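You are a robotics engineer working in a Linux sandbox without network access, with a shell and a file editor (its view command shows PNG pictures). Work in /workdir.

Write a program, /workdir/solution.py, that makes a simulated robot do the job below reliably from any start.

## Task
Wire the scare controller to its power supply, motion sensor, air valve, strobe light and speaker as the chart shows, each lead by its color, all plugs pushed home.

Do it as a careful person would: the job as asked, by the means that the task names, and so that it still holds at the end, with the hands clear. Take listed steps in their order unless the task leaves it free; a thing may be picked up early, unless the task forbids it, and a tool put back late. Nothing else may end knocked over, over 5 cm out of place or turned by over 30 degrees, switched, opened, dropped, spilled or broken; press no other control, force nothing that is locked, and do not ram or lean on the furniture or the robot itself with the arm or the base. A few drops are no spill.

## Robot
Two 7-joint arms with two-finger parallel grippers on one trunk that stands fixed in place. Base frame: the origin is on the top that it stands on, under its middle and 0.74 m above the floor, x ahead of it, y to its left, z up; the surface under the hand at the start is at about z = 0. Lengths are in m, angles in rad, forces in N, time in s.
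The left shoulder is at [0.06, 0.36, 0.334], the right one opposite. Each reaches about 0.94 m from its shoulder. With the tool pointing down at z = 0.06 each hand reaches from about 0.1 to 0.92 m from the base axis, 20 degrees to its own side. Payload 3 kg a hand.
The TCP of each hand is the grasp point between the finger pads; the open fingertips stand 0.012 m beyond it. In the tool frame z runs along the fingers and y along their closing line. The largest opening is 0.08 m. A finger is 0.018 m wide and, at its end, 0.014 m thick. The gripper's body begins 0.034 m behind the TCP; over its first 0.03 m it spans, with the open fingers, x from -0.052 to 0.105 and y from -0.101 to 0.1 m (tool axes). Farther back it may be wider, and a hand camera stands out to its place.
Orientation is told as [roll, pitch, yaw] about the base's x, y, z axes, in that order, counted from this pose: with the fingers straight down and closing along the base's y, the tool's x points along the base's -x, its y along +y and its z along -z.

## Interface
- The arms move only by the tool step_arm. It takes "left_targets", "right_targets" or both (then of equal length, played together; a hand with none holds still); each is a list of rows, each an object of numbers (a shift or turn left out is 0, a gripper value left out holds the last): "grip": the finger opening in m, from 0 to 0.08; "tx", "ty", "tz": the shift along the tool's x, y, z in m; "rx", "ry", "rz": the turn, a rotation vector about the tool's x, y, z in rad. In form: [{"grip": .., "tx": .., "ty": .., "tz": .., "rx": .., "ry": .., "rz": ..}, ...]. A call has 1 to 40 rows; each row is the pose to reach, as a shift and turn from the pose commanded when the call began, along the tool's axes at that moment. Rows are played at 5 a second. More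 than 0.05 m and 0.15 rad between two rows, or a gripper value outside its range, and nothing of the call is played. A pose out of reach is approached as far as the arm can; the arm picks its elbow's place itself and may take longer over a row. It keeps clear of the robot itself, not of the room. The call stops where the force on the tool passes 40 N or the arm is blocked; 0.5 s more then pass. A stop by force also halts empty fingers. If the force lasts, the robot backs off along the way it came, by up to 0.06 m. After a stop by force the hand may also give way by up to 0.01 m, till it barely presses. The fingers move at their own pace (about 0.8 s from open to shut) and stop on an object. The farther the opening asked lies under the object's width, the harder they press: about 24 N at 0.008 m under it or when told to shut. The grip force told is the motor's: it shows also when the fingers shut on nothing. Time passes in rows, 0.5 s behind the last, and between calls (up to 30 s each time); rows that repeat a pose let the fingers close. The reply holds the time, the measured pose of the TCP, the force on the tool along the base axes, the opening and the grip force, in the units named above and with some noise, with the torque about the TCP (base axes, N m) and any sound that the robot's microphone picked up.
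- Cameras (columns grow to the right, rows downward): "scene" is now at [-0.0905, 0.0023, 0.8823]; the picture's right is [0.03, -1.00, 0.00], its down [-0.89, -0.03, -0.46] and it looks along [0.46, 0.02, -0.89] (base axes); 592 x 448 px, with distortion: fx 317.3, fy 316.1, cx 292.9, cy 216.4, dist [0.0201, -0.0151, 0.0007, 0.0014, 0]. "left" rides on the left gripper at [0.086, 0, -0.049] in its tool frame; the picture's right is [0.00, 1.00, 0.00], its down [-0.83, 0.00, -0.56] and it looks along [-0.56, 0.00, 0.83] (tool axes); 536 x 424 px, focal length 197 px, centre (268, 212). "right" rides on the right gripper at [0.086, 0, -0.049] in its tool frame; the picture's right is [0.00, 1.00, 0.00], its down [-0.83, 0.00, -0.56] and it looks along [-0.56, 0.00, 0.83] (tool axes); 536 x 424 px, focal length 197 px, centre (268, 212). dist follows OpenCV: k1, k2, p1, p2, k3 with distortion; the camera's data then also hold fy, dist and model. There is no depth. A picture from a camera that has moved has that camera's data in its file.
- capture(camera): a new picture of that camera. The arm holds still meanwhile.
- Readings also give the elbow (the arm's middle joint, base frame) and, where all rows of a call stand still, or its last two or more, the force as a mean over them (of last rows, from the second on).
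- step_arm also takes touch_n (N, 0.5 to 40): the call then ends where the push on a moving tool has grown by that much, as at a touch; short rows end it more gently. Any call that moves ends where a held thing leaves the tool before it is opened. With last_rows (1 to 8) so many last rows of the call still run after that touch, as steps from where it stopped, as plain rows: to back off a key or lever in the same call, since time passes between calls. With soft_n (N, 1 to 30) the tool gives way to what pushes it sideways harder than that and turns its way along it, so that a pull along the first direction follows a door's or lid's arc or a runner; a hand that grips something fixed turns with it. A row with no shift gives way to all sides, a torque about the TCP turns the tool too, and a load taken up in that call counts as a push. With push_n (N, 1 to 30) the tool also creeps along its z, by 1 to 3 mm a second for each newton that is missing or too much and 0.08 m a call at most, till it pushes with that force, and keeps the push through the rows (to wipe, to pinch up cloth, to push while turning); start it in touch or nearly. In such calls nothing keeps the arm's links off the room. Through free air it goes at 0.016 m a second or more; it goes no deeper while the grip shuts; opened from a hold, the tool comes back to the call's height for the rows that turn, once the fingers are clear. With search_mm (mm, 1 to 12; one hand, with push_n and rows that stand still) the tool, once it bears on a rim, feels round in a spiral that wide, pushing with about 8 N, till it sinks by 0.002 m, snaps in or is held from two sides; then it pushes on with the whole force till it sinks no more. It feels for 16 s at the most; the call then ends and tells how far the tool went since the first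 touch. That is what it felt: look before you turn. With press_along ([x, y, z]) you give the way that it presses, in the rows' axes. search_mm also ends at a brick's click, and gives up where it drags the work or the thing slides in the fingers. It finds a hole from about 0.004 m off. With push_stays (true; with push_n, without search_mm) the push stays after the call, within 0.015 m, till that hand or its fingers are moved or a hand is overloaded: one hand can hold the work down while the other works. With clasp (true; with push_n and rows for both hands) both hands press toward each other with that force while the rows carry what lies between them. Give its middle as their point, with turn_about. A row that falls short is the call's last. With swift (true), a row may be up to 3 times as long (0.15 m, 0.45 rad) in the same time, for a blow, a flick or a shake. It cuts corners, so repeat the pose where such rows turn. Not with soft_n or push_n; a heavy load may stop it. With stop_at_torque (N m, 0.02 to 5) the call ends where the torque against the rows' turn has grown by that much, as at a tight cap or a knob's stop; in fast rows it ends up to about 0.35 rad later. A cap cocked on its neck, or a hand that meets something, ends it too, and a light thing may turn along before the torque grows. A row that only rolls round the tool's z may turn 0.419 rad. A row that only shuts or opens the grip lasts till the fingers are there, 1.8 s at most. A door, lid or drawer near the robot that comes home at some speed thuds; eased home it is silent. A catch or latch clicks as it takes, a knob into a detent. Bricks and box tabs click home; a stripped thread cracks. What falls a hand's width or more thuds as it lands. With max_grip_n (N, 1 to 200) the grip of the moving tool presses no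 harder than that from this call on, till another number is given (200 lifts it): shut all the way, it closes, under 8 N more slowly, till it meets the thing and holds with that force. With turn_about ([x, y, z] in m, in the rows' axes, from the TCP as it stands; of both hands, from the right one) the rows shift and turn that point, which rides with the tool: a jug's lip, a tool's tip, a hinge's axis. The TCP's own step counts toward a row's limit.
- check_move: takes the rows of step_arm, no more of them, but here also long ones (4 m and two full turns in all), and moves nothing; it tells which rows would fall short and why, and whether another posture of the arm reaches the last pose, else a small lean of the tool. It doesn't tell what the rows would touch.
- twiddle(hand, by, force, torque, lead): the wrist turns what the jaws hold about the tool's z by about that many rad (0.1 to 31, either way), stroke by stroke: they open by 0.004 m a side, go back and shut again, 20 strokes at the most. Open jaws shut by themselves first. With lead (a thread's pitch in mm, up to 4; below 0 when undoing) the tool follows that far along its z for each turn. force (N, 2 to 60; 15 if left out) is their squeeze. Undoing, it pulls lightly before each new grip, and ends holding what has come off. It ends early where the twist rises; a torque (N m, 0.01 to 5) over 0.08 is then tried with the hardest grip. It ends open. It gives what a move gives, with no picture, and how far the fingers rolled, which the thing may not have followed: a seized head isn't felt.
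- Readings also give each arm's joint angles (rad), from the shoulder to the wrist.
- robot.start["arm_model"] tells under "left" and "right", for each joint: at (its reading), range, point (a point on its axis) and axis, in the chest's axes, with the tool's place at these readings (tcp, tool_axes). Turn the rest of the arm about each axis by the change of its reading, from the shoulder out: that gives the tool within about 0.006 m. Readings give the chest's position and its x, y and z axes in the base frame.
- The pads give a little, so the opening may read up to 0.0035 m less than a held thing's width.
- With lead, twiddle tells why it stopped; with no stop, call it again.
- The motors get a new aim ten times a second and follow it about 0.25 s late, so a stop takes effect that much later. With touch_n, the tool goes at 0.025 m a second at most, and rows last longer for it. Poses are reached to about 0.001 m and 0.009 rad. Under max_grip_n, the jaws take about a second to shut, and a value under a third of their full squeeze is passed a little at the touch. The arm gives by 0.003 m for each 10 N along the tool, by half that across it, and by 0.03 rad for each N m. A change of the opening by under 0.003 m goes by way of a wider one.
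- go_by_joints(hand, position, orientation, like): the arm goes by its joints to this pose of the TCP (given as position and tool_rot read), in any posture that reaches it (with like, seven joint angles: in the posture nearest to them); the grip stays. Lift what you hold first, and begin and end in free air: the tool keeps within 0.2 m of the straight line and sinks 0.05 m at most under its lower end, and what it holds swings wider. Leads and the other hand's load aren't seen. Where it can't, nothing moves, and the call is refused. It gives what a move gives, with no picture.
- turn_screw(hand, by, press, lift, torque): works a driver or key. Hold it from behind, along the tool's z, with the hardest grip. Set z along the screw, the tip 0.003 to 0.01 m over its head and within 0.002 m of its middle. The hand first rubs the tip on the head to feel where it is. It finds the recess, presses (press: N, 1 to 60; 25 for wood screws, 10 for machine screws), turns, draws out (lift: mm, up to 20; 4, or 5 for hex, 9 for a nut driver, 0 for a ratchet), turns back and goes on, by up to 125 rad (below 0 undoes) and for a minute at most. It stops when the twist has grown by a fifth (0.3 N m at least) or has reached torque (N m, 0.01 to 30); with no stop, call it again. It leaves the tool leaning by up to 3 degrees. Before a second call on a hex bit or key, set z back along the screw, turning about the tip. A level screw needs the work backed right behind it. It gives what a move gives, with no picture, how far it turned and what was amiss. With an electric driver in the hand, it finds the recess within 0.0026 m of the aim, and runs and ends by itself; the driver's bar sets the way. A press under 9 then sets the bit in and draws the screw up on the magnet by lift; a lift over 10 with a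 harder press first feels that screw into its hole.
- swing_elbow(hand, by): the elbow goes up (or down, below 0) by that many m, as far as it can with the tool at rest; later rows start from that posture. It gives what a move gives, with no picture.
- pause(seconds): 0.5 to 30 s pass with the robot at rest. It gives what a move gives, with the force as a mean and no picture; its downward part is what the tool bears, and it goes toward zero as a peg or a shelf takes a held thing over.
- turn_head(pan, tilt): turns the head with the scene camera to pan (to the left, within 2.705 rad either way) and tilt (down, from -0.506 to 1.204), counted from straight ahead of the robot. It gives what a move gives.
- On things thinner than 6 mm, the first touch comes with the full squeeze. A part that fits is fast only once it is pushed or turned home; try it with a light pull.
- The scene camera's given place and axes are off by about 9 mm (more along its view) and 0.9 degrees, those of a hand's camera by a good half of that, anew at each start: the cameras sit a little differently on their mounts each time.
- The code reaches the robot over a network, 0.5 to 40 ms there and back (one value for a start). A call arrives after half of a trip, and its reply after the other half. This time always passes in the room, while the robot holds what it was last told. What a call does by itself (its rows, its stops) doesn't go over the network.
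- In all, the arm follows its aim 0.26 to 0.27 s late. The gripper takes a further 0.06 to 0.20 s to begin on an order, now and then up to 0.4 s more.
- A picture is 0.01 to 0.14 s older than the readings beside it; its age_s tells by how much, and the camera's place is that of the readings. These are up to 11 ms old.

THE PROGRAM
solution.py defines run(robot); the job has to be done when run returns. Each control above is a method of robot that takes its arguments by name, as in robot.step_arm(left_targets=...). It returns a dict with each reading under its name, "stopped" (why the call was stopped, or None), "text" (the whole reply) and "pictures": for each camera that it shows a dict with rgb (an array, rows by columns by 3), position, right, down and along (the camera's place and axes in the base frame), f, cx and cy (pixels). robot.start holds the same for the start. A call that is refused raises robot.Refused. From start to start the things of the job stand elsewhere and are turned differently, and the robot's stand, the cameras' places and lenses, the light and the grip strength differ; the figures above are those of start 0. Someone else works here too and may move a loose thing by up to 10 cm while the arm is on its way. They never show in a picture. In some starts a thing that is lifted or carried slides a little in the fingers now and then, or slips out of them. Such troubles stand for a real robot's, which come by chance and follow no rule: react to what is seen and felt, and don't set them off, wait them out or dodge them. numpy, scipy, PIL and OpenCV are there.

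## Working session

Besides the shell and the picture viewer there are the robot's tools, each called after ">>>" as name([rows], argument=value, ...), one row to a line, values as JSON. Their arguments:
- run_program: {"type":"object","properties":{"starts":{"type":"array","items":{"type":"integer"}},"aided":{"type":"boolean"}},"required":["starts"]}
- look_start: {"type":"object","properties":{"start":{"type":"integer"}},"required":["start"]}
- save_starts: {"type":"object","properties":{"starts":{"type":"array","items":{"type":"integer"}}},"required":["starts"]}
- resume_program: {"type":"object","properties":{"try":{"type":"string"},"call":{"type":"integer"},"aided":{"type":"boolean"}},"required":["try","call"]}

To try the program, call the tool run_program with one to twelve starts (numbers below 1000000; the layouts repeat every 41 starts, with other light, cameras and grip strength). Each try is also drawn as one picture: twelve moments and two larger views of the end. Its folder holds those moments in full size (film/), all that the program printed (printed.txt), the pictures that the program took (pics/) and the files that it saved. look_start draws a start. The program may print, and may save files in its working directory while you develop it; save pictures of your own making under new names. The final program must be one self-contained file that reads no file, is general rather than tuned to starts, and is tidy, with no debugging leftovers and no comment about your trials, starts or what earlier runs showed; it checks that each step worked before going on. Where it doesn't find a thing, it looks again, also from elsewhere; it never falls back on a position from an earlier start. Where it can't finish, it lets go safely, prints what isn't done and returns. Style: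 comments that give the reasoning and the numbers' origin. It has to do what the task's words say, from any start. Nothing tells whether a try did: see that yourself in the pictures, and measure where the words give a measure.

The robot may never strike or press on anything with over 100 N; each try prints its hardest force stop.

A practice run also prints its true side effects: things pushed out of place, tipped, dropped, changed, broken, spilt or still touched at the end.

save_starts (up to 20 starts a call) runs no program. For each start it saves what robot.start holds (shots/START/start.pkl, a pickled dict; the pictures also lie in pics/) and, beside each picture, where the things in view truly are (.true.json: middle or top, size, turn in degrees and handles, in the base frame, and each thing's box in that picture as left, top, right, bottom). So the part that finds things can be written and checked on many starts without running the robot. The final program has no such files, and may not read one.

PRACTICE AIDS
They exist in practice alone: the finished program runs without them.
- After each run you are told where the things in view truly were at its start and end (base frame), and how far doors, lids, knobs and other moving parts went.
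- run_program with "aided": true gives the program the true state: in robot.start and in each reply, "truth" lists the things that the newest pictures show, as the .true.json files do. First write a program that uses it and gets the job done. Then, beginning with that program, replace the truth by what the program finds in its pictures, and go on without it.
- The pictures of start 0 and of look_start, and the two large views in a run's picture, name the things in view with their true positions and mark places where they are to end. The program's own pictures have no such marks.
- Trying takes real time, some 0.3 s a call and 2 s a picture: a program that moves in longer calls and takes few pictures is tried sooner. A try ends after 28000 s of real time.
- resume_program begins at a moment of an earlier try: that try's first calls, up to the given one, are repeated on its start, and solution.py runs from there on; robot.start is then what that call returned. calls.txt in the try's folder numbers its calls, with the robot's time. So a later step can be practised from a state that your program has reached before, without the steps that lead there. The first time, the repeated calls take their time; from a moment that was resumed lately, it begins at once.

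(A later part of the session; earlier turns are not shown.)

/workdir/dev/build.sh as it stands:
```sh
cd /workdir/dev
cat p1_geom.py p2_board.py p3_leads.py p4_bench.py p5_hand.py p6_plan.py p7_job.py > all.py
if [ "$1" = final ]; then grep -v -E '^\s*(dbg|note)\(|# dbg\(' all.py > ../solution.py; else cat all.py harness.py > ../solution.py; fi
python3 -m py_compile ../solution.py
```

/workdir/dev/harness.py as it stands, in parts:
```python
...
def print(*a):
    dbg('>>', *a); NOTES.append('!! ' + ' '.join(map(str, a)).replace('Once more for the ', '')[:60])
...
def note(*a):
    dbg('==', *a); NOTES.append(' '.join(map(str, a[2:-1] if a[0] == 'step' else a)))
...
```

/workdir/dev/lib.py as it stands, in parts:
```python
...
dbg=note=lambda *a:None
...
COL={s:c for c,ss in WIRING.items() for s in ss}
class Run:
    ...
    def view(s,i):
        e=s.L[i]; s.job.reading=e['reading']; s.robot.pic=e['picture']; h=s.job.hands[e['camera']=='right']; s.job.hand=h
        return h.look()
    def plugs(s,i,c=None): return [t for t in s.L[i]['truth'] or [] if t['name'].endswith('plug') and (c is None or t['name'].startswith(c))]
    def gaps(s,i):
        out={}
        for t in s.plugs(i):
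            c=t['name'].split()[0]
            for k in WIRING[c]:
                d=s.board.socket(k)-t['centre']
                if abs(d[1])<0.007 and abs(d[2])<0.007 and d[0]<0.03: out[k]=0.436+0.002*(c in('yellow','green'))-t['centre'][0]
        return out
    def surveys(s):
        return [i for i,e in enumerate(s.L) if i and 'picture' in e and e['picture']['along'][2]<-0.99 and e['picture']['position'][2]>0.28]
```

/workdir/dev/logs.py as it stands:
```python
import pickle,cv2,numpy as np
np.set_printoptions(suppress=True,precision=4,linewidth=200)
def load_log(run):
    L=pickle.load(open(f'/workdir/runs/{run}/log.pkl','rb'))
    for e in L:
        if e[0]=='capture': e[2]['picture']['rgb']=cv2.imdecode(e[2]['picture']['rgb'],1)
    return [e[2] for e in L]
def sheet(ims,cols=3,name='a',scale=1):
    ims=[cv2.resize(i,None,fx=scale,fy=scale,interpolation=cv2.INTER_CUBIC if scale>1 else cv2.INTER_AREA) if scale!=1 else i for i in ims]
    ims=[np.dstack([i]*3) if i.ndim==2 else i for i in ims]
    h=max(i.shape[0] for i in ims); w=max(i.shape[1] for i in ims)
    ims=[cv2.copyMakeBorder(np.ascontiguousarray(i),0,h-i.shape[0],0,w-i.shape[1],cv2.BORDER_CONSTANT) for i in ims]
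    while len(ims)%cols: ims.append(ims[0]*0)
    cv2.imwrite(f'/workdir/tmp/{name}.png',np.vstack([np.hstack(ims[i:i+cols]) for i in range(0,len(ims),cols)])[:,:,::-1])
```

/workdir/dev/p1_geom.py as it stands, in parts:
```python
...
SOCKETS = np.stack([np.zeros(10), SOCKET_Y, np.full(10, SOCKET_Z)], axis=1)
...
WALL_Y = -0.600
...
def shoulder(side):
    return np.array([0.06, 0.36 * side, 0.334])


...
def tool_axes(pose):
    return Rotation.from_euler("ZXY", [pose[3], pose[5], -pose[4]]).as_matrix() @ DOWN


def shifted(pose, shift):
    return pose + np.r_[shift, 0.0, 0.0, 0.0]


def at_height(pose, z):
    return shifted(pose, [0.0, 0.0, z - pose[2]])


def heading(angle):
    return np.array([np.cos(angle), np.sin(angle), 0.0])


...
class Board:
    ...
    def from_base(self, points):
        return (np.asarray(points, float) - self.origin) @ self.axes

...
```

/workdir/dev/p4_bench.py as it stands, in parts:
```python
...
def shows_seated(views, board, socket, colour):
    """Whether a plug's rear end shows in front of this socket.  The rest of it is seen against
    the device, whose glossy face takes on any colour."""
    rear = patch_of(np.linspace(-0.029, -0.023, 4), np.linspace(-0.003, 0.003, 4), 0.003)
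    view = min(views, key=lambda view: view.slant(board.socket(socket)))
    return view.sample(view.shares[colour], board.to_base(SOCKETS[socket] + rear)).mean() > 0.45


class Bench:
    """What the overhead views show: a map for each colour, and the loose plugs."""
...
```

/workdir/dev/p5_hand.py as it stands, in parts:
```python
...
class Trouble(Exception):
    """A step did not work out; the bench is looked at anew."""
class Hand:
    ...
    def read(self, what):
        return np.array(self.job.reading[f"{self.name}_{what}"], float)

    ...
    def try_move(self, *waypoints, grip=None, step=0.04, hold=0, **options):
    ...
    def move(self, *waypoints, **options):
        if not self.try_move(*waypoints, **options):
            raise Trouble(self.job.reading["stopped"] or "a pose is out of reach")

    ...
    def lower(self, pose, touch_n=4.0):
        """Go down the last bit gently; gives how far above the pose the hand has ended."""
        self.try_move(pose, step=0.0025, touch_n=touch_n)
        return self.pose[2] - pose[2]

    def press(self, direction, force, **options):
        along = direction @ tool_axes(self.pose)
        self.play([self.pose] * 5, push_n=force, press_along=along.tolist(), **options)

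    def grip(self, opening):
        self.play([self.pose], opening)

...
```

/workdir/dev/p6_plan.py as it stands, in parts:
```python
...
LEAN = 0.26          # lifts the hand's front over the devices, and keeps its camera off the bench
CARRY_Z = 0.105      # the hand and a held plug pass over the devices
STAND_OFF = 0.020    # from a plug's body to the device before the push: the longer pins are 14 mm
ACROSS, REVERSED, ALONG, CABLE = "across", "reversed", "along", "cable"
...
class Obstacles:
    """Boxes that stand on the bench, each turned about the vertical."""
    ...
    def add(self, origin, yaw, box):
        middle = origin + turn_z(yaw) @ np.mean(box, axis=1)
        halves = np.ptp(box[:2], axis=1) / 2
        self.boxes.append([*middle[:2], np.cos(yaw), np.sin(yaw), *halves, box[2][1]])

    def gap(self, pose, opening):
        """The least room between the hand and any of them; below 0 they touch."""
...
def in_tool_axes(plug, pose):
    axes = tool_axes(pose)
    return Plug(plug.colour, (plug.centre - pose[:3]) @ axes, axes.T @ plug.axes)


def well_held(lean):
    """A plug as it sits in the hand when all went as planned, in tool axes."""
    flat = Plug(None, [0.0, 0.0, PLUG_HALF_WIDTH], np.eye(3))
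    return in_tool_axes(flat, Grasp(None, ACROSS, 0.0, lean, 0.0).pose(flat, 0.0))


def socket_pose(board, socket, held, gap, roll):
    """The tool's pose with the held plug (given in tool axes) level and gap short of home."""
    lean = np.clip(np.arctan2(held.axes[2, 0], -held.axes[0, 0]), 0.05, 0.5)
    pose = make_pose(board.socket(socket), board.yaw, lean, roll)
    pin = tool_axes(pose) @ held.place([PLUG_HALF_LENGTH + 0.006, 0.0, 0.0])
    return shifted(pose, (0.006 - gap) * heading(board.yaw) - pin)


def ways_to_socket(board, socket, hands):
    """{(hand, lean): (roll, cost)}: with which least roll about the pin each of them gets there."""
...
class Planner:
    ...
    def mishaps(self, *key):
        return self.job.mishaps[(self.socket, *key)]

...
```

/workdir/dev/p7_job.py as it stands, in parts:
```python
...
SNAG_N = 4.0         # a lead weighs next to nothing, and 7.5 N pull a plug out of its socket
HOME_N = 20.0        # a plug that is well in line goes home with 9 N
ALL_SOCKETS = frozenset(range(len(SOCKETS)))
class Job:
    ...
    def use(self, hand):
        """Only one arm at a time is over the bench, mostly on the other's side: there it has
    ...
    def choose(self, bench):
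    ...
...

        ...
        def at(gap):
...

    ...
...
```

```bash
            self.hand = hand
            hand.travel(make_pose([0.42, 0.06 * hand.side, 0.30]))

    def look_from(self, pose, hold=2):
        self.hand.try_move(pose, grip=0.08, hold=hold)
        return self.hand.look()

    # ---- learning the place
    def find_board(self):
        for hand in self.hands:
            self.park(hand)
        self.board = rough_board(View(self.robot.start["pictures"]["scene"]))
        for pan in (0.0, 0.4, -0.4):
            if self.board is None:
                self.reading = self.robot.turn_head(pan=pan, tilt=1.05)
                picture = self.robot.capture(camera="scene")["pictures"]["scene"]
                self.board = rough_board(View(picture))
        if self.board is None:
            raise Trouble("the controller is not in sight")

    def calibrate(self):
        """Measure the board and each hand camera's true mount on the empty sockets.  A mount's
        shift shows only when the hand turns, hence the slanted views."""
        sightings = []

        def sight(pose, rough=False):
            view = self.look_from(pose, hold=3)
            sockets = sight_sockets(view, self.board, rough)
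            if len(sockets) >= 3:
                sightings.append((self.hand.name, view.picture, sockets))
                self.board, mounts, miss = adjust(self.board, sightings)
                dbg("sockets", list(sockets), self.board.origin, self.board.yaw, mounts[self.hand.name] * 1000, miss)
                for hand in self.hands:
                    hand.mount = mounts[hand.name]
            return len(sockets) >= 3

        for hand in self.hands:
            self.use(hand)
            side = -hand.side
            self.read_wiring()
            if not any(sight(self.over_board(x, y, 0.15, 0.0, 0.2), rough=True)
                       for x, y in ((-0.05, 0.0), (-0.02, 0.02), (-0.08, -0.02))):
                raise Trouble("the controller's sockets are not in sight")
            views = [(-0.03, 0.04 * side, 0.115, -0.7 * side, 0.35), (-0.10, 0.0, 0.11, 0.0, -0.2),
                     (-0.03, -0.04 * side, 0.115, 0.7 * side, 0.35),
                     (-0.04, 0.21 * side - 0.03, 0.11, 0.0, 0.3)]
            if sum(sight(self.over_board(*view)) for view in views) < 3:
                raise Trouble("too few sockets were seen to measure the board")
            hand.elbow_room = self.board.from_base(shoulder(hand.side))[1] > WALL_Y + 0.25
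        if self.wiring is None:
            raise Trouble("the chart could not be read")
        self.ways = [ways_to_socket(self.board, socket, self.hands) for socket in ALL_SOCKETS]

    def read_wiring(self):
        for x, y in ((0.0, 0.0), (0.02, -0.04), (0.02, 0.04), (-0.03, 0.0)):
            if self.wiring is None:
                view = self.look_from(self.over_board(x, y, 0.24, 0.0, 0.7), 0)
                self.wiring = read_chart(view, self.board)

    def colour_of(self, socket):
        return next(colour for colour, sockets in self.wiring.items() if socket in sockets)

    def survey(self):
        """Two views from 0.3 m straight above cover the bench; a vain look shifts the next."""
        nudge = 0.03 * np.sin(2.0 * self.mishaps["look"])
        poses = [self.over_board(-0.03 - abs(nudge), y + nudge, 0.22, 0.0, DOWNWARD)
                 for y in (0.13, -0.22)]
        for pose in poses:
            pose[1] = self.hand.side * max(self.hand.side * pose[1], -0.22)      # within reach
        poses.sort(key=lambda pose: abs(pose[1] - self.hand.pose[1]))
        self.hand.travel(poses[0])
        return [self.look_from(pose) for pose in poses]

    def look_down_on(self, point, yaw):
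        """A view from 0.2 m straight above the point, or None if the hand can't get there."""
        for yaw, lean in itertools.product((0.0, np.clip(yaw, -1.6, 1.6)), (DOWNWARD, -0.3, 0.0)):
            pose = make_pose([*point[:2], 0.225 + 0.04 * lean / -DOWNWARD + 0.03 * (lean < 0)], yaw, lean)
            pose = at_height(shifted(pose, -tool_axes(pose) @ CAMERA), 0.14)
            if (self.hand.reaches(pose, 0.015) and not self.hand.strain(pose)
                    and Obstacles(self.board).gap(pose, 0.08) > 0.01):
                return self.look_from(pose)
        return None

    # ---- choosing
    def loose_ends(self, bench, colour):
        """(plug, socket) for the lead's free ends: the left plug goes to the left socket."""
        sockets = [socket for socket in self.wiring[colour] if socket not in self.filled]
        plugs = bench.plugs[colour][:len(sockets)]
        if len(plugs) < len(sockets):
            # A plug is hidden.  It is taken to lie where its cable goes out of sight.
            if plugs:
                start = plugs[0].place([-0.025, 0.0, 0.0])
            elif len(sockets) == 1:
                mate = sum(self.wiring[colour]) - sockets[0]
                start = self.board.socket(mate) - 0.04 * heading(self.board.yaw)
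            else:
                start = self.board.to_base(GRID.reshape(-1, 3)[bench.maps[colour].argmax()])
            course = bench.trace(colour, start)
            if len(course) < 20:
                return []
            dx, dy, _ = course[-1] - course[-10]
            end = Plug(colour, course[-1], turn_z(np.arctan2(dy, dx)))
            plugs = plugs + [end.changed([0.025, 0, 0, 0, 0, 0])]
        return list(zip(sorted(plugs, key=lambda plug: -plug.centre[1]), sockets))

    def fate_of_mate(self, mate, plug, socket):
        """What speaks against plugging this end first: past a bend of 0.1 m, the stiff cable
        pushes its other plug away, perhaps to where the hands can hardly take it."""
        entry = self.board.socket(socket) - 0.04 * heading(self.board.yaw)
        before, after = (np.linalg.norm(mate.centre - end) for end in (plug.centre, entry))
        pushed = before - after - 0.10
        return 3.0 * max(pushed, 0.0) + 1.5 * (abs(mate.place([pushed, 0.0, 0.0])[1]) > 0.36)

    def choose(self, bench):
        ends = {colour: self.loose_ends(bench, colour) for colour, sockets in self.wiring.items()
                if not self.filled.issuperset(sockets)}

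        # One lead is finished before the next, unless it keeps giving trouble; the one nearest
        # the board goes first, while no plugs stand out of the sockets above it.
        def urgency(colour):
            depths = [-self.board.from_base(plug.centre)[0] for plug, _ in ends[colour]]
            return self.mishaps[colour] // 4, colour != self.colour, min(depths, default=1.0)

        for colour in sorted(ends, key=urgency):
            steps = []
            for plug, socket in ends[colour]:
                planner = Planner(self, bench, plug, socket)
                step = planner.best_step()
                if step:
                    step.cost += sum(self.fate_of_mate(mate, plug, socket)
                                     for mate, _ in ends[colour] if mate is not plug)
                    steps.append(step)
                dbg("option", colour, socket, plug.centre, round(np.degrees(plug.yaw)), "m%.2f c%.2f" % (plug.match, plug.covered), "pinned", planner.pinned_at, step and (round(float(step.cost), 2), step.grasp.kind, step.grasp.hand.name, step.place))
            if steps:
                self.colour = colour
                return min(steps, key=lambda step: step.cost)
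        return None

    def plan(self, views):
        """The next step, or None.  Once leads hang in the air, only a view from straight above
        shows what lies under them, so the step is thought over again with such views."""
        for looks in range(4):
            bench = Bench(views, self.board)
            step = self.choose(bench)
            if step is None or not self.filled or looks == 3:
                break
            unsure = [thing.centre for thing, most in ((step.plug, 0.15), (step.thing, 0.3))
                      if min(view.slant(thing.centre) for view in views) > most]
            if not unsure:
                break
            self.use(step.grasp.hand)
            view = self.look_down_on(unsure[0], step.yaw)
            if view is None:
                note("no top view")
                break
            views = views + [view]
        return step

    # ---- handling
    def aim(self, step, views):
        """The thing to be taken, as the close views show it."""
        thing = step.thing
        if step.grasp.kind == CABLE:
            across = np.linspace(-0.008, 0.008, 33)
            points = thing.place(patch_of(np.linspace(-0.006, 0.006, 7), across))
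            own = views[-1].sample(views[-1].shares[thing.colour], points).mean(axis=0)
            if own.max() < 0.5:
                raise Trouble("the cable is not where it was")
            return thing.changed([0.0, np.average(across, weights=own ** 2), 0.0, 0.0, 0.0, 0.0])
        # One view can't tell height from distance; two, from different heights, can.
        spread = (0.003, 0.003, 0.002, 0.2, 0.1, 0.1) if len(views) > 1 else LYING
        guess = Plug(thing.colour, [*thing.centre[:2], 0.0075], turn_z(thing.yaw))
        plug = fit_plug(views, guess, spread)
        dbg("aim", len(views), plug.centre, np.degrees([plug.yaw, np.arcsin(plug.axes[2, 0])]), "m%.2f c%.2f" % (plug.match, plug.covered), truth_near(plug))
        if plug.match < 0.6 or np.linalg.norm(plug.centre - thing.centre) > 0.012:
            raise Trouble("the plug is not where it was")
        plug.centre[2] = max(plug.centre[2], PLUG_HALF_WIDTH)
        return plug

    def check_reach(self, step):
        """Ask the robot itself whether the arm can make the whole step."""
        hand, pose = self.hand, step.grasp.pose(step.thing, step.yaw)
        route = [shifted(pose, [0.0, 0.0, 0.09]), pose, step.place]
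        if step.place is None:
            held = in_tool_axes(step.thing, pose)
            route[2:] = [route[0], self.inspection_pose(step.socket)] + [
                socket_pose(self.board, step.socket, held, gap, step.roll)
                for gap in (STAND_OFF, -0.003)]
        # Its rows are rotation vectors, which can't tell turns of more than half a circle.
        yaws = [pose[3] for pose in route]
        if max(abs(yaws - hand.pose[3])) > 2.5:
            midway = at_height(route[0], 0.15)
            midway[3] = (min(yaws) + max(yaws)) / 2
            hand.try_move(midway)
        if not hand.can_follow(*route):
            self.mishaps[step.socket, step.grasp.kind, hand] += 2
            raise Trouble("the arm can't make that move")

    def take(self, step):
        """Come straight down on the thing, looking twice, and shut.  Gives it in tool axes."""
        hand, grasp, thing = self.hand, step.grasp, step.thing
        pose = grasp.pose(thing, step.yaw)
        views, route = [], [at_height(pose, 0.13)]
        for height in (0.09, 0.032):
            hand.move(*route, shifted(pose, [0.0, 0.0, height]), grip=grasp.opening, hold=2)
            views.append(hand.look())
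            thing = self.aim(step, views)
            pose, route = grasp.pose(thing, step.yaw), []
        hand.move(shifted(pose, [0.0, 0.0, 0.017]))
        # A cable or a plug's ends give the fingers only 3 or 4 mm to hold: these go by touch.
        deeper = 0.003 if grasp.kind in (ALONG, CABLE) else 0.0
        if hand.lower(shifted(pose, [0.0, 0.0, -deeper]), 3.0) > deeper + 0.003:
            raise Trouble("a finger landed on something")
        self.taken_at = None if grasp.kind == CABLE else hand.pose
        self.felt.clear()
        hand.grip(0.0)
        least, most = HELD_WIDTH[grasp.kind]
        if not least < hand.width < most:
            raise Trouble(f"the fingers shut to {hand.width:.4f} m")
        return in_tool_axes(thing, hand.pose)

    def carry(self, step, *waypoints, **options):
        """Move with the lead in hand, slowly enough to stop when it snags on another."""
        if not self.hand.try_move(*waypoints, step=0.02, touch_n=SNAG_N, **options):
            if "force" in (self.reading["stopped"] or ""):
                self.caught.add(step.socket)
                raise Trouble("it snagged on something")
            raise Trouble(self.reading["stopped"] or "a pose is out of reach")

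    def lay_down(self, step):
        """A plug is lifted over the leads that hang from the sockets; a cable is drawn along."""
        hand = self.hand
        lift = [0.0, 0.0, 0.025 if step.grasp.kind == CABLE else 0.055]
        self.mishaps[step.socket, "moved"] += 1
        self.caught.discard(step.socket)
        self.carry(step, shifted(hand.pose, lift), shifted(step.place, lift))
        self.taken_at = None
        hand.try_move(shifted(step.place, [0.0, 0.0, 0.014]), step=0.02)
        hand.lower(shifted(step.place, [0.0, 0.0, 0.001]))
        hand.grip(step.grasp.opening)

    def inspection_pose(self, socket):
        """In front of the socket, tipped so that the held plug shows against the bench."""
        pose = self.over_board(-0.11, SOCKET_Y[socket], CARRY_Z, 0.0, -0.5)
        for _ in range(30):
            if self.hand.reaches(pose, 0.005):
                break
            pose[1] -= 0.01 * np.sign(pose[1])
        return pose

    def inspect(self, step, held):
        """How the plug sits between the fingers now (to 0.8 mm and a degree), in tool axes."""
        view, pose = self.hand.look(), self.hand.pose
        axes = tool_axes(pose)
        # The pads centre and square the plug; it can only slide and tip between them.
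        tip = np.arctan2(held.axes[2, 0], -held.axes[0, 0])
        square = Rotation.from_euler("y", tip).as_matrix() @ DOWN
        guess = Plug(held.colour, pose[:3] + axes @ (held.centre * [1, 0, 1]), axes @ square)
        plug = fit_plug([view], guess, (0.002, 0.0005, 0.003, 0.2, 0.12, 0.02), held=True)
        dbg("held", held.centre, np.degrees(tip), "prior", truth_near(guess), "seen", truth_near(plug), "m%.2f c%.2f" % (plug.match, plug.covered))
        if plug.covered > 0.12:
            self.caught.add(step.socket)
            raise Trouble("another lead hangs over the plug")
        return in_tool_axes(plug if plug.match > 0.75 else guess, pose)

    def heard_snap(self):
        return any("snap" in sounds for sounds in self.reading["text"].split("heard:")[1:])

    def push(self, step, held):
        """Push the held plug into the socket; tells whether it was heard to snap in."""
        hand = self.hand

        def at(gap):
            return socket_pose(self.board, step.socket, held, gap, step.roll)

        # The joints stop a little beyond their aim, so the hand ends 1 mm off, each time in the
        # same way if it goes on in the same direction: it closes in along the pin, in stages.
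        self.carry(step, at_height(at(0.04), 0.09), at(0.04), at(0.03))
        hand.move(at(STAND_OFF))
        self.tried.add(step.socket)
        # The first touch is light: a firm push on the rim would tip the plug in the fingers.
        hand.try_move(at(-0.002), step=0.002, touch_n=5.0)
        dbg("pushed", (at(0)[:3] - hand.pose[:3]) * 1000, self.heard_snap())
        snapped = self.heard_snap()
        hand.press(heading(self.board.yaw), HOME_N, **({} if snapped else {"search_mm": 6.0}))
        dbg("searched", (at(0)[:3] - hand.pose[:3]) * 1000, self.heard_snap())
        if snapped or self.heard_snap():
            return True
        note("missed", ((at(0)[:3] - hand.pose[:3]) * 1000).round())
        hand.try_move(shifted(hand.pose, -0.016 * heading(self.board.yaw)), step=0.005)
        return False

    def plug_in(self, step, held):
        hand = self.hand
        # Drawing back along the cable while lifting keeps it slack.
        route = [shifted(hand.pose, [0.0, 0.0, 0.02]),
                 at_height(shifted(hand.pose, -0.015 * step.thing.axes[:, 0]), CARRY_Z)]
        for _ in range(3):
            self.carry(step, *route, self.inspection_pose(step.socket), hold=1)
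            held = self.inspect(step, held)
            if self.push(step, held):
                self.filled.add(step.socket)
                self.caught.discard(step.socket)
                hand.grip(0.026)
                return
            if not hand.holding:
                break
            route = [at_height(hand.pose, CARRY_Z)]
        raise Trouble("the plug did not go in")

    def press_home(self, socket):
        """Feel for the plug in this socket and push it home: a tug on a lead can draw a plug
        out by a few millimetres, without a sound and hardly to be seen."""
        ways = self.ways[socket]
        hand, lean = min(ways, key=lambda way: ways[way][1] + abs(way[1] - LEAN)
                         + 0.1 * (way[0] is not self.hand))
        self.use(hand)
        # Held 5 mm farther back than for plugging in, it has room to be pushed by 10 mm.
        pose = socket_pose(self.board, socket, well_held(lean), 0.005, ways[hand, lean][0])
        hand.move(at_height(pose, CARRY_Z + 0.02), shifted(pose, [0.0, 0.0, 0.018]), grip=0.028)
        self.felt.add(socket)
        if hand.lower(pose) < 0.005:
            self.taken_at = None
            hand.grip(0.0)
            self.filled.discard(socket)
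            if 0.011 < hand.width < 0.020:                   # up to its width across corners
                self.filled.add(socket)
                hand.press(heading(self.board.yaw), HOME_N)
                dbg("pressed", socket, (hand.pose - pose)[:3] * 1000, self.heard_snap())
                if self.heard_snap(): note("reseated", socket)  # dbg(
            else: note("absent", socket)  # dbg(
            hand.grip(0.028)
        else: note("landed", socket)  # dbg(
        hand.move(shifted(hand.pose, [0.0, 0.0, 0.02]), at_height(hand.pose, CARRY_Z + 0.02))

    def let_go(self):
        """Put a plug that is still held back where it lay, open, and lift the hand clear."""
        hand = self.hand
        if hand.holding and self.taken_at is not None:
            height = max(hand.pose[2], self.taken_at[2] + 0.014)
            if np.linalg.norm((hand.pose - self.taken_at)[:2]) > 0.02:
                height = max(height, CARRY_Z)
            hand.try_move(at_height(hand.pose, height), at_height(self.taken_at, height),
                          shifted(self.taken_at, [0.0, 0.0, 0.014]), step=0.02, touch_n=3 * SNAG_N)
        if hand.holding and hand.pose[2] < 0.04 + CARRY_Z * (self.taken_at is not None):
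            hand.lower(at_height(hand.pose, 0.016))
        if hand.holding:
            hand.grip(hand.width + 0.012)
        self.taken_at = None
        if hand.pose[2] < 0.15:
            hand.try_move(shifted(hand.pose, [0.0, 0.0, 0.02]), at_height(hand.pose, 0.16), step=0.03)

    def carry_out(self, step):
        note("step", self.reading["clock"], step.thing.colour, step.socket, step.grasp.kind, step.grasp.hand.name[0], "in" if step.place is None else "move", round(step.cost, 2))
        dbg(step.grasp, step.yaw, step.roll)
        try:
            self.use(step.grasp.hand)
            self.check_reach(step)
            held = self.take(step)
            if step.place is None:
                self.plug_in(step, held)
            else:
                self.lay_down(step)
        except (Trouble, self.robot.Refused) as trouble:
            print(f"Once more for the {step.plug.colour} lead: {trouble}")
            self.mishaps[step.socket, step.grasp.kind] += 1
            self.mishaps[step.plug.colour] += 1

    def work(self):
        """One look at the bench and what follows from it; tells whether anything is left to do."""
        views = self.survey()
        doubtful = [socket for socket in self.tried - self.felt if self.mishaps[socket, "doubt"] < 3
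                    and shows_seated(views, self.board, socket, self.colour_of(socket))
                    != (socket in self.filled)]
        if doubtful: note("doubt", doubtful)  # dbg(
        self.mishaps.update((socket, "doubt") for socket in doubtful)
        if not doubtful and self.filled != ALL_SOCKETS and self.mishaps["look"] < 6:
            step = self.plan(views)
            if step:
                self.carry_out(step)
            else:
                note("no step")
                self.mishaps["look"] += 1
            return True
        # Each hand begins at the far end, so that the other is needed only for the last few.
        sockets = sorted(doubtful or self.filled - self.felt, reverse=self.hand.side > 0)
        for socket in sockets:
            self.press_home(socket)
        return bool(sockets)

    def wire(self):
        for _ in range(80):              # an easy bench takes about 20 rounds
            if enough(self): return  # dbg(
            try:
                if not self.work():
                    return
            except (Trouble, self.robot.Refused) as trouble:
                print(f"Looking again: {trouble}")
            self.let_go()


def run(robot):
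    job = Job(robot)
    try:
        job.find_board()
        job.calibrate()
        job.wire()
    except (Trouble, robot.Refused) as trouble:
        print(f"Stopped: {trouble}")
    try:
        if job.hand:
            job.let_go()
            job.park(job.hand)
    except (Trouble, robot.Refused) as trouble:
        print(f"The arm could not be parked: {trouble}")
    if job.wiring is None:
        print("Not done: no lead has been plugged in.")
        return
    for socket in sorted(ALL_SOCKETS - (job.filled & job.felt)):
        state = "has not been pressed home" if socket in job.filled else "is not plugged in"
        print(f"Not done: the {job.colour_of(socket)} plug for socket {socket + 1} "
              f"from the left {state}.")
    if job.filled & job.felt == ALL_SOCKETS:
        print("All ten plugs sit where the chart shows them, and each was pressed home.")
E
python3 - <<'E'
def sub(path,old,new):
    s=open(path).read(); assert s.count(old)==1,(path,old,s.count(old)); open(path,'w').write(s.replace(old,new))
sub('/workdir/dev/p5_hand.py','''    def span(self''','''    @property
    def holding(self):
        return self.width > 0.001 and self.read("grasp_force") > 3.0

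    def span(self''')
sub('/workdir/dev/p7_job.py','''            pose = make_pose([*point[:2], 0.225 + 0.04 * lean / -DOWNWARD + 0.03 * (lean < 0)], yaw, lean)
''','''            pose = make_pose(point, yaw, lean)
''')
sub('/workdir/dev/harness.py',"if 'lead:' not in str(a[0]): _print(*a)","if 'lead:' not in str(a[0]) and 'All ten' not in str(a[0]): _print(*a)")
sub('/workdir/dev/harness.py',"NOTES.append('!! ' + ' '.join(map(str, a))[:60])","NOTES.append('!! ' + ' '.join(map(str, a)).replace('Once more for the ', '')[:60])")
sub('/workdir/dev/harness.py',"LIMIT = 700","LIMIT = 1700")
sub('/workdir/dev/harness.py',"NOTES[-12:]) >= 6","NOTES[-14:]) >= 7")
sub('/workdir/dev/harness.py',"            s.last = r\n","            s.last = r; s.elbow = min(s.elbow, r['right_elbow'][1])\n")
sub('/workdir/dev/harness.py',"s.checks = 0\n","s.checks = 0; s.elbow = 0\n")
sub('/workdir/dev/harness.py',"'clock', SPY.last['clock'])","'clock', SPY.last['clock'], 'elbow', SPY.elbow)")
E
bash build.sh; grep -n "grasp_force" ../runs/012_start3/calls.txt | head -2; grep -h -o "stopped in row [0-9]* ([a-z]* hand): [a-z ,]*" ../runs/*/log.txt | sed 's/.*): //' | sort | uniq -c
```

```text
     65 it sank and bears again, or is held from two sides
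      6 the arm was blocked 
    125 the force on the tool changed by as much as was asked
      7 the force on the tool passed its limit at 
```

```bash
cd /workdir/dev; python3 - <<'E'
def sub(path,old,new):
    s=open(path).read(); assert s.count(old)==1,(path,old,s.count(old)); open(path,'w').write(s.replace(old,new))
P='p7_job.py'
sub(P,"self.hands) for socket in ALL_SOCKETS]","self.hands) for socket in range(len(SOCKETS))]")
sub(P,"        self.ways = [ways_to_socket(self.board, socket, self.hands) for socket in range(len(SOCKETS))]","        self.ways = {socket: ways_to_socket(self.board, socket, self.hands)\n                     for socket in ALL_SOCKETS}")
sub(P,'''        self.taken_at = None if grasp.kind == CABLE else hand.pose
        self.felt.clear()
''','''        self.felt.clear()
''')
sub(P,'''        return in_tool_axes(thing, hand.pose)

    def carry''','''        self.taken_at = None if grasp.kind == CABLE else hand.pose
        return in_tool_axes(thing, hand.pose)

    def carry''')
sub(P,'''if "force" in (self.reading["stopped"] or ""):''','''if "force on the tool" in (self.reading["stopped"] or ""):''')
sub(P,"yaws = [pose[3] for pose in route]\n        if max(abs(yaws - hand.pose[3])) > 2.5:","yaws = np.array(route)[:, 3]\n        if max(abs(yaws - hand.pose[3])) > 2.5:")
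sub(P,'''        self.carry(step, at_height(at(0.04), 0.09), at(0.04), at(0.03))
        hand.move(at(STAND_OFF))
''','''        self.carry(step, at_height(at(0.04), 0.09), at(0.04))
        hand.move(at(0.03))
        hand.move(at(STAND_OFF))
''')
sub(P,'''        # The joints stop a little''','''        askew = abs(tool_axes(at(0.0))[2] @ held.axes[:, 0]) > 0.08
        if askew or Obstacles(self.board).gap(at(0.0), 0.024) < 0.0:
            raise Trouble("the plug has tipped too far in the fingers")
        # The joints stop a little''')
s=open(P).read()
a=s.index('    def press_home'); b=s.index('    def carry_out')
s=s[:a]+'''    def press_home(self, socket):
        """Feel for the plug in this socket and push it home: a tug on a lead can draw a plug
        out by a few millimetres, without a sound and hardly to be seen."""
        ways = self.ways[socket]
        hand, lean = min(ways, key=lambda way: ways[way][1] + abs(way[1] - LEAN)
                         + 0.1 * (way[0] is not self.hand))
        opening = 0.028 - 0.003 * min(self.mishaps[socket, "press"], 2)
        self.mishaps[socket, "press"] += 1
        self.use(hand)
        # Held 5 mm farther back than for plugging in, it has room to be pushed by 10 mm.
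        pose = socket_pose(self.board, socket, well_held(lean), 0.005, ways[hand, lean][0])
        hand.move(at_height(pose, CARRY_Z), shifted(pose, [0.0, 0.0, 0.018]), grip=opening)
        if hand.lower(pose) > 0.004:
            raise Trouble("a finger landed on something")
        hand.grip(0.0)
        self.filled.discard(socket)
        if 0.011 < hand.width < 0.020:                       # up to its width across corners
            self.filled.add(socket)
            hand.press(heading(self.board.yaw), HOME_N)
            dbg("pressed", socket, (hand.pose - pose)[:3] * 1000, self.heard_snap())
            if self.heard_snap(): note("reseated", socket)  # dbg(
        else: note("absent", socket)  # dbg(
        self.felt.add(socket)
        del self.mishaps[socket, "press"]
        hand.grip(opening)
        hand.move(at_height(hand.pose, CARRY_Z + 0.01), step=0.025)

    def let_go(self):
        """Put a plug that is still held back where it lay, open, and lift the hand clear."""
        hand, spot, self.taken_at = self.hand, self.taken_at, None
        if hand.holding and spot is not None:
            above = shifted(spot, [0.0, 0.0, 0.014])
            near = np.linalg.norm((hand.pose - spot)[:2]) < 0.02
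            height = max(hand.pose[2], above[2] if near else CARRY_Z)
            hand.try_move(at_height(hand.pose, height), at_height(spot, height), above,
                          step=0.02, touch_n=3 * SNAG_N)
            hand.lower(at_height(hand.pose, spot[2] + 0.001))
        if hand.holding:
            hand.grip(min(hand.width + 0.012, 0.08))
        if hand.pose[2] < 0.15:
            hand.try_move(shifted(hand.pose, [0.0, 0.0, 0.02]), at_height(hand.pose, 0.16))

'''+s[b:]
open(P,'w').write(s)
sub(P,'''        sockets = sorted(doubtful or self.filled - self.felt, reverse=self.hand.side > 0)
''','''        sockets = doubtful or [s for s in self.filled - self.felt if self.mishaps[s, "press"] < 3]
        sockets.sort(reverse=self.hand.side > 0)
''')
sub(P,'''        self.taken_at = None
        hand.try_move(shifted(step.place''','''        hand.try_move(shifted(step.place''')
E
bash build.sh; cat > t25.py <<'E'
from lib import *
import time, lib
lib.dbg=lambda *a: print('   ',*a) if a[0]=='option' else None
bad=0;n=0
for r in sys.argv[1:]:
    R=Run(f'012_start{r}'); S=R.surveys(); job=R.job
    for h in job.hands: h.elbow_room=job.board.from_base(shoulder(h.side))[1] > WALL_Y + 0.25
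    job.ways={s:ways_to_socket(job.board,s,job.hands) for s in range(10)}
    print(r,{s:{(h.name[0],l):(round(float(a),2),round(float(c),2)) for (h,l),(a,c) in w.items() if l==LEAN or s==9} for s,w in job.ways.items()})
    for i,j in list(zip(S[::2],S[1::2])):
        G={**R.gaps(i),**R.gaps(j)}; job.filled=set(G)
        V=[R.view(i),R.view(j)]
        for k in range(10):
            n+=1
            if shows_seated(V,job.board,k,COL[k])!=(k in G): print('SEAT wrong',r,i,k,G.get(k)); bad+=1
        t=time.time(); b=Bench(V,job.board); t1=time.time()
        T={tuple(t['centre']):t for t in R.plugs(i)+R.plugs(j) if t['centre'][2]<0.03}
        P=[p for c in b.plugs.values() for p in c]
        for p in P:
            if not any(t['name'].startswith(p.colour) and np.linalg.norm(p.centre-t['centre'])<0.008 for t in T.values()): print('FALSE',r,i,p.colour,p.centre,round(p.match,2))
        for t in T.values():
            if not any(t['name'].startswith(p.colour) and np.linalg.norm(p.centre-t['centre'])<0.008 for p in P): print('MISSED',r,i,t['name'],t['centre'])
        if len(G)<10:
            st=job.choose(b); print(r,i,'t %.1f %.1f'%(t1-t+0 if 0 else 0,time.time()-t1), st and (st.plug.colour,st.socket,st.grasp.kind,st.grasp.hand.name,st.place is None))
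print(bad,n)
E
sed -i "s/print(r,i,'t %.1f %.1f'%(t1-t+0 if 0 else 0,time.time()-t1)/print(r,i,'t %.1f'%(time.time()-t1)/" t25.py
(python3 t25.py 0 3 5 > ../tmp/o1.txt 2>&1 &  python3 t25.py 16 20 24 > ../tmp/o2.txt 2>&1; wait); cat ../tmp/o1.txt ../tmp/o2.txt | grep -v option | cut -c1-900
```

```text
0 {0: {('l', 0.26): (-0.0, 0.2), ('r', 0.26): (0.0, 0.0)}, 1: {('l', 0.26): (-0.0, 0.2), ('r', 0.26): (0.0, 0.0)}, 2: {('l', 0.26): (-0.0, 0.0), ('r', 0.26): (0.0, 0.0)}, 3: {('l', 0.26): (-0.0, 0.0), ('r', 0.26): (0.0, 0.0)}, 4: {('l', 0.26): (-0.0, 0.0), ('r', 0.26): (0.0, 0.0)}, 5: {('l', 0.26): (-0.0, 0.0), ('r', 0.26): (0.0, 0.0)}, 6: {('l', 0.26): (-0.0, 0.0), ('r', 0.26): (0.0, 0.0)}, 7: {('l', 0.26): (-0.0, 0.0), ('r', 0.26): (0.0, 0.0)}, 8: {('l', 0.26): (-0.0, 0.0), ('r', 0.26): (0.0, 0.2)}, 9: {('l', 0.26): (-0.0, 0.0), ('l', 0.17): (-0.0, 0.0), ('l', 0.35): (-0.0, 0.0), ('l', 0.09): (-0.0, 0.0), ('r', 0.17): (0.0, 0.2), ('r', 0.09): (0.0, 0.2)}}
0 12 t 0.8 ('blue', 8, 'along', 'left', False)
0 16 t 0.4 ('blue', 8, 'across', 'left', True)
0 21 t 0.4 ('blue', 5, 'along', 'right', False)
0 25 t 0.1 ('blue', 5, 'across', 'right', True)
FALSE 0 30 yellow [ 0.3368 -0.1816  0.0069] 0.63
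MISSED 0 30 yellow plug [0.335, -0.194, 0.007]
0 30 t 0.7 ('yellow', 1, 'along', 'right', False)
MISSED 0 34 yellow plug [0.334, -0.199, 0.007]
0 34 t 0.6 ('yellow', 1, 'across', 'right', True)
0 39 t 0.1 ('yellow', 2, 'across', 'left', True)
0 44 t 0.1 ('yellow', 2, 'across', 'left', True)
FALSE 0 49 black [ 0.1917 -0.2084  0.0072] 0.67
0 49 t 0.1 ('yellow', 2, 'across', 'left', True)
0 54 t 0.4 ('yellow', 2, 'cable', 'left', False)
0 59 t 0.4 ('yellow', 2, 'cable', 'left', False)
0 64 t 0.3 ('yellow', 2, 'across', 'left', True)
SEAT wrong 0 66 0 0.0010000000000000009
0 66 t 0.3 ('yellow', 2, 'across', 'left', True)
FALSE 0 71 yellow [0.3011 0.0521 0.0069] 0.62
0 71 t 0.3 ('black', 3, 'across', 'left', True)
SEAT wrong 0 77 0 0.0010000000000000009
FALSE 0 77 blue [0.3215 0.0781 0.0069] 0.68
FALSE 0 77 black [0.3166 0.0852 0.007 ] 0.75
MISSED 0 77 black plug [0.326, 0.085, 0.029]
0 77 t 0.3 ('black', 3, 'reversed', 'right', False)
SEAT wrong 0 79 0 0.0010000000000000009
FALSE 0 79 blue [0.319  0.0832 0.0069] 0.67
FALSE 0 79 black [0.316  0.0869 0.007 ] 0.75
MISSED 0 79 black plug [0.326, 0.085, 0.029]
0 79 t 0.2 ('black', 3, 'reversed', 'right', False)
FALSE 0 81 black [0.3154 0.0858 0.007 ] 0.67
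MISSED 0 81 black plug [0.326, 0.085, 0.029]
0 81 t 0.3 ('black', 3, 'reversed', 'right', False)
FALSE 0 83 yellow [0.3559 0.0834 0.0068] 0.61
FALSE 0 83 blue [0.3231 0.0761 0.0069] 0.66
FALSE 0 83 black [0.3167 0.0843 0.007 ] 0.67
MISSED 0 83 black plug [0.326, 0.085, 0.029]
0 83 t 0.5 None
FALSE 0 85 yellow [0.3585 0.0848 0.007 ] 0.61
FALSE 0 85 blue [0.3223 0.0796 0.0069] 0.61
FALSE 0 85 black [0.3163 0.087  0.0069] 0.68
MISSED 0 85 black plug [0.326, 0.085, 0.029]
0 85 t 0.5 None
FALSE 0 87 blue [0.322  0.0795 0.0069] 0.6
FALSE 0 87 black [0.3159 0.0864 0.0069] 0.66
MISSED 0 87 black plug [0.326, 0.085, 0.029]
0 87 t 0.4 None
3 {0: {('l', 0.26): (-0.0, 0.2), ('r', 0.26): (0.0, 0.0)}, 1: {('l', 0.26): (-0.0, 0.2), ('r', 0.26): (0.0, 0.0)}, 2: {('l', 0.26): (-0.0, 0.0), ('r', 0.26): (0.0, 0.0)}, 3: {('l', 0.26): (-0.0, 0.0), ('r', 0.26): (0.0, 0.0)}, 4: {('l', 0.26): (-0.0, 0.0), ('r', 0.26): (0.0, 0.0)}, 5: {('l', 0.26): (-0.0, 0.0), ('r', 0.26): (0.0, 0.0)}, 6: {('l', 0.26): (-0.0, 0.0), ('r', 0.26): (0.0, 0.0)}, 7: {('l', 0.26): (-0.0, 0.0), ('r', 0.26): (0.0, 0.0)}, 8: {('l', 0.26): (-0.0, 0.0), ('r', 0.26): (0.0, 0.2)}, 9: {('l', 0.26): (-0.0, 0.0), ('l', 0.17): (-0.0, 0.0), ('l', 0.35): (-0.0, 0.0), ('l', 0.09): (-0.0, 0.0), ('r', 0.17): (0.0, 0.2), ('r', 0.09): (0.0, 0.2)}}
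3 12 t 0.3 ('yellow', 1, 'across', 'right', True)
3 17 t 0.2 ('yellow', 2, 'cable', 'right', False)
3 21 t 0.1 ('yellow', 2, 'across', 'right', True)
3 25 t 0.1 ('yellow', 2, 'across', 'left', True)
3 30 t 0.3 ('yellow', 2, 'cable', 'right', False)
3 34 t 0.1 ('yellow', 2, 'across', 'left', True)
3 39 t 0.3 ('yellow', 2, 'cable', 'right', False)
3 44 t 0.8 ('red', 7, 'along', 'left', False)
3 46 t 0.8 ('red', 7, 'along', 'left', False)
3 51 t 0.4 ('red', 7, 'along', 'left', False)
3 55 t 0.0 ('red', 7, 'across', 'left', True)
3 60 t 0.1 ('green', 9, 'across', 'left', True)
FALSE 3 65 yellow [0.2751 0.1318 0.0069] 0.62
3 65 t 0.3 ('green', 4, 'cable', 'left', False)
3 70 t 0.1 ('black', 0, 'across', 'right', True)
3 75 t 0.3 ('black', 3, 'across', 'left', True)
SEAT wrong 3 77 0 0.0
3 77 t 0.1 ('black', 3, 'across', 'left', True)
SEAT wrong 3 82 3 0.0010000000000000009
5 {0: {('l', 0.26): (-0.0, 0.2), ('r', 0.26): (0.0, 0.0)}, 1: {('l', 0.26): (-0.0, 0.2), ('r', 0.26): (0.0, 0.0)}, 2: {('l', 0.26): (-0.0, 0.0), ('r', 0.26): (0.0, 0.0)}, 3: {('l', 0.26): (-0.0, 0.0), ('r', 0.26): (0.0, 0.0)}, 4: {('l', 0.26): (-0.0, 0.0), ('r', 0.26): (0.0, 0.0)}, 5: {('l', 0.26): (-0.0, 0.0), ('r', 0.26): (0.0, 0.0)}, 6: {('l', 0.26): (-0.0, 0.0), ('r', 0.26): (0.0, 0.0)}, 7: {('l', 0.26): (-0.0, 0.0), ('r', 0.26): (0.0, 0.0)}, 8: {('l', 0.26): (-0.0, 0.0), ('r', 0.26): (0.0, 0.2)}, 9: {('l', 0.26): (-0.0, 0.0), ('l', 0.17): (-0.0, 0.0), ('l', 0.35): (-0.0, 0.0), ('l', 0.09): (-0.0, 0.0), ('r', 0.17): (0.0, 0.2), ('r', 0.09): (0.0, 0.2)}}
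5 12 t 0.6 ('yellow', 2, 'along', 'left', False)
SEAT wrong 5 16 1 None
5 16 t 0.6 ('yellow', 2, 'along', 'left', False)
5 20 t 0.6 ('yellow', 2, 'along', 'left', False)
SEAT wrong 5 25 1 None
FALSE 5 25 red [0.4027 0.0813 0.0071] 0.64
5 25 t 0.9 ('red', 6, 'along', 'right', False)
5 29 t 0.1 ('red', 6, 'across', 'right', True)
5 34 t 1.1 ('blue', 8, 'along', 'left', False)
SEAT wrong 5 38 1 None
5 38 t 0.3 ('blue', 8, 'across', 'left', True)
SEAT wrong 5 43 1 None
5 43 t 0.2 ('blue', 5, 'along', 'left', False)
5 47 t 0.1 ('blue', 5, 'across', 'right', True)
5 52 t 0.8 ('green', 9, 'across', 'left', True)
5 57 t 0.0 ('green', 4, 'across', 'right', True)
5 62 t 1.0 ('black', 0, 'across', 'right', True)
5 67 t 0.0 ('black', 3, 'across', 'left', True)
5 73 t 0.6 None
SEAT wrong 5 75 0 0.0
5 75 t 0.6 None
5 77 t 0.5 None
5 79 t 0.5 None
SEAT wrong 5 81 0 0.0
SEAT wrong 5 81 3 0.0
5 81 t 0.6 None
5 83 t 0.6 None
5 85 t 0.6 None
12 570
16 {0: {('l', 0.26): (-0.0, 0.2), ('r', 0.26): (0.0, 0.0)}, 1: {('l', 0.26): (-0.0, 0.0), ('r', 0.26): (0.0, 0.0)}, 2: {('l', 0.26): (-0.0, 0.0), ('r', 0.26): (0.0, 0.0)}, 3: {('l', 0.26): (-0.0, 0.0), ('r', 0.26): (0.0, 0.0)}, 4: {('l', 0.26): (-0.0, 0.0), ('r', 0.26): (0.0, 0.0)}, 5: {('l', 0.26): (-0.0, 0.0), ('r', 0.26): (0.0, 0.0)}, 6: {('l', 0.26): (-0.0, 0.0), ('r', 0.26): (0.0, 0.0)}, 7: {('l', 0.26): (-0.0, 0.0), ('r', 0.26): (0.0, 0.2)}, 8: {('l', 0.26): (-0.0, 0.0), ('r', 0.26): (0.0, 0.2)}, 9: {('r', 0.26): (0.0, 0.2), ('r', 0.17): (0.0, 0.2), ('r', 0.35): (0.0, 0.2), ('r', 0.09): (0.0, 0.2)}}
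16 13 t 0.5 ('yellow', 1, 'across', 'right', True)
16 18 t 0.2 ('yellow', 2, 'along', 'left', False)
16 22 t 0.1 ('yellow', 2, 'across', 'left', True)
16 27 t 0.7 ('blue', 5, 'across', 'right', True)
16 32 t 0.4 ('blue', 8, 'cable', 'left', False)
FALSE 16 37 green [ 0.2668 -0.0403  0.007 ] 0.74
16 37 t 1.1 ('green', 9, 'across', 'left', False)
16 41 t 0.5 ('green', 9, 'across', 'right', True)
16 45 t 0.5 ('green', 9, 'along', 'left', False)
16 47 t 0.5 ('green', 9, 'across', 'left', False)
16 51 t 0.3 ('green', 9, 'across', 'right', True)
16 53 t 0.4 ('green', 9, 'across', 'right', True)
16 57 t 0.3 ('green', 9, 'across', 'right', True)
16 61 t 0.3 ('green', 9, 'across', 'right', True)
16 63 t 0.3 ('green', 9, 'across', 'right', True)
16 67 t 0.3 ('green', 9, 'across', 'right', True)
16 71 t 0.3 ('green', 9, 'across', 'right', True)
16 75 t 0.3 ('green', 9, 'across', 'right', True)
16 77 t 0.3 ('green', 9, 'across', 'right', True)
FALSE 16 83 black [0.1752 0.1266 0.0072] 0.68
MISSED 16 83 black plug [0.312, 0.221, 0.008]
16 83 t 0.3 ('green', 9, 'across', 'right', True)
FALSE 16 88 black [0.3221 0.2198 0.0069] 0.61
MISSED 16 88 black plug [0.312, 0.213, 0.008]
16 88 t 0.3 ('green', 9, 'across', 'right', True)
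FALSE 16 92 black [0.1733 0.127  0.0072] 0.68
FALSE 16 92 black [0.3202 0.2179 0.0068] 0.62
MISSED 16 92 black plug [0.312, 0.213, 0.008]
16 92 t 0.3 ('green', 9, 'cable', 'right', False)
FALSE 16 97 black [0.1735 0.1273 0.0073] 0.64
FALSE 16 97 black [0.322  0.2202 0.0069] 0.62
MISSED 16 97 black plug [0.312, 0.213, 0.008]
16 97 t 0.3 ('green', 9, 'across', 'right', True)
MISSED 16 102 black plug [0.312, 0.213, 0.008]
16 102 t 0.3 ('green', 9, 'across', 'right', True)
MISSED 16 106 black plug [0.313, 0.212, 0.008]
16 106 t 0.3 ('green', 9, 'across', 'right', True)
20 {0: {('l', 0.26): (-0.0, 0.2), ('r', 0.26): (0.04, 0.04)}, 1: {('l', 0.26): (-0.0, 0.2), ('r', 0.26): (0.0, 0.0)}, 2: {('l', 0.26): (-0.0, 0.2), ('r', 0.26): (0.0, 0.0)}, 3: {('l', 0.26): (-0.0, 0.0), ('r', 0.26): (0.0, 0.0)}, 4: {('l', 0.26): (-0.0, 0.0), ('r', 0.26): (0.0, 0.0)}, 5: {('l', 0.26): (-0.0, 0.0), ('r', 0.26): (0.0, 0.0)}, 6: {('l', 0.26): (-0.0, 0.0), ('r', 0.26): (0.0, 0.0)}, 7: {('l', 0.26): (-0.0, 0.0), ('r', 0.26): (0.0, 0.0)}, 8: {('l', 0.26): (-0.0, 0.0), ('r', 0.26): (0.0, 0.2)}, 9: {('l', 0.26): (-0.0, 0.0), ('l', 0.17): (-0.0, 0.0), ('l', 0.35): (-0.0, 0.0), ('l', 0.09): (-0.0, 0.0), ('r', 0.26): (0.0, 0.2), ('r', 0.17): (0.0, 0.2), ('r', 0.09): (0.0, 0.2)}}
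20 15 t 0.6 ('blue', 5, 'along', 'right', False)
20 19 t 0.4 ('blue', 5, 'across', 'right', True)
20 24 t 0.2 ('blue', 8, 'along', 'left', False)
20 28 t 0.1 ('blue', 8, 'across', 'left', True)
20 33 t 0.6 ('yellow', 1, 'along', 'right', False)
FALSE 20 37 yellow [ 0.3721 -0.1506  0.0069] 0.76
MISSED 20 37 yellow plug [0.372, -0.159, 0.007]
20 37 t 0.3 ('yellow', 1, 'across', 'right', True)
20 42 t 0.0 ('yellow', 2, 'across', 'left', True)
FALSE 20 47 yellow [0.2964 0.0809 0.0071] 0.68
FALSE 20 47 blue [0.2967 0.0622 0.007 ] 0.65
20 47 t 0.5 ('black', 3, 'across', 'left', True)
20 52 t 0.1 ('black', 0, 'across', 'right', True)
FALSE 20 57 black [ 0.2712 -0.1372  0.007 ] 0.6
20 57 t 0.9 ('green', 9, 'along', 'left', False)
FALSE 20 62 yellow [0.303  0.17   0.0071] 0.64
FALSE 20 62 black [0.3111 0.1767 0.007 ] 0.7
FALSE 20 62 black [0.3231 0.1651 0.007 ] 0.63
20 62 t 0.3 ('green', 4, 'along', 'right', False)
20 66 t 0.3 ('green', 4, 'across', 'right', True)
20 71 t 0.3 ('red', 7, 'across', 'left', True)
20 76 t 0.2 ('red', 6, 'along', 'right', False)
FALSE 20 80 black [0.2802 0.1536 0.0071] 0.69
20 80 t 0.3 ('red', 6, 'cable', 'right', False)
20 85 t 0.3 ('black', 3, 'cable', 'right', False)
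24 {0: {('l', 0.26): (-0.0, 0.2), ('r', 0.26): (0.0, 0.0)}, 1: {('l', 0.26): (-0.0, 0.2), ('r', 0.26): (0.0, 0.0)}, 2: {('l', 0.26): (-0.0, 0.0), ('r', 0.26): (0.0, 0.0)}, 3: {('l', 0.26): (-0.0, 0.0), ('r', 0.26): (0.0, 0.0)}, 4: {('l', 0.26): (-0.0, 0.0), ('r', 0.26): (0.0, 0.0)}, 5: {('l', 0.26): (-0.0, 0.0), ('r', 0.26): (0.0, 0.0)}, 6: {('l', 0.26): (-0.0, 0.0), ('r', 0.26): (0.0, 0.0)}, 7: {('l', 0.26): (-0.0, 0.0), ('r', 0.26): (0.0, 0.0)}, 8: {('l', 0.26): (-0.0, 0.0), ('r', 0.26): (0.0, 0.2)}, 9: {('l', 0.26): (-0.0, 0.0), ('l', 0.17): (-0.0, 0.0), ('l', 0.35): (-0.0, 0.0), ('l', 0.09): (-0.0, 0.0), ('r', 0.17): (0.0, 0.2), ('r', 0.09): (0.0, 0.2)}}
24 16 t 0.7 ('yellow', 1, 'along', 'right', False)
24 20 t 0.3 ('yellow', 1, 'across', 'right', True)
24 25 t 0.1 ('yellow', 2, 'across', 'left', True)
24 31 t 0.5 ('blue', 8, 'along', 'left', False)
24 35 t 0.4 ('blue', 8, 'across', 'left', True)
24 40 t 0.3 ('blue', 5, 'cable', 'left', False)
24 44 t 0.3 ('blue', 5, 'across', 'left', True)
24 48 t 0.1 ('blue', 5, 'across', 'left', True)
24 53 t 0.5 ('green', 4, 'across', 'right', True)
24 58 t 0.3 ('green', 4, 'cable', 'left', False)
24 62 t 0.0 ('green', 4, 'across', 'right', True)
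FALSE 24 68 green [0.3226 0.0459 0.007 ] 0.82
MISSED 24 68 green plug [0.327, 0.049, 0.013]
24 68 t 0.3 ('green', 4, 'along', 'right', False)
24 72 t 0.1 ('green', 4, 'across', 'right', True)
24 77 t 0.4 ('red', 6, 'across', 'right', True)
24 82 t 0.2 ('red', 7, 'along', 'left', False)
24 84 t 0.2 ('red', 7, 'along', 'left', False)
24 88 t 0.0 ('red', 7, 'across', 'left', True)
24 93 t 0.4 ('black', 0, 'across', 'right', True)
24 97 t 0.1 ('black', 0, 'across', 'right', True)
24 102 t 0.1 ('black', 3, 'across', 'left', True)
0 610
```

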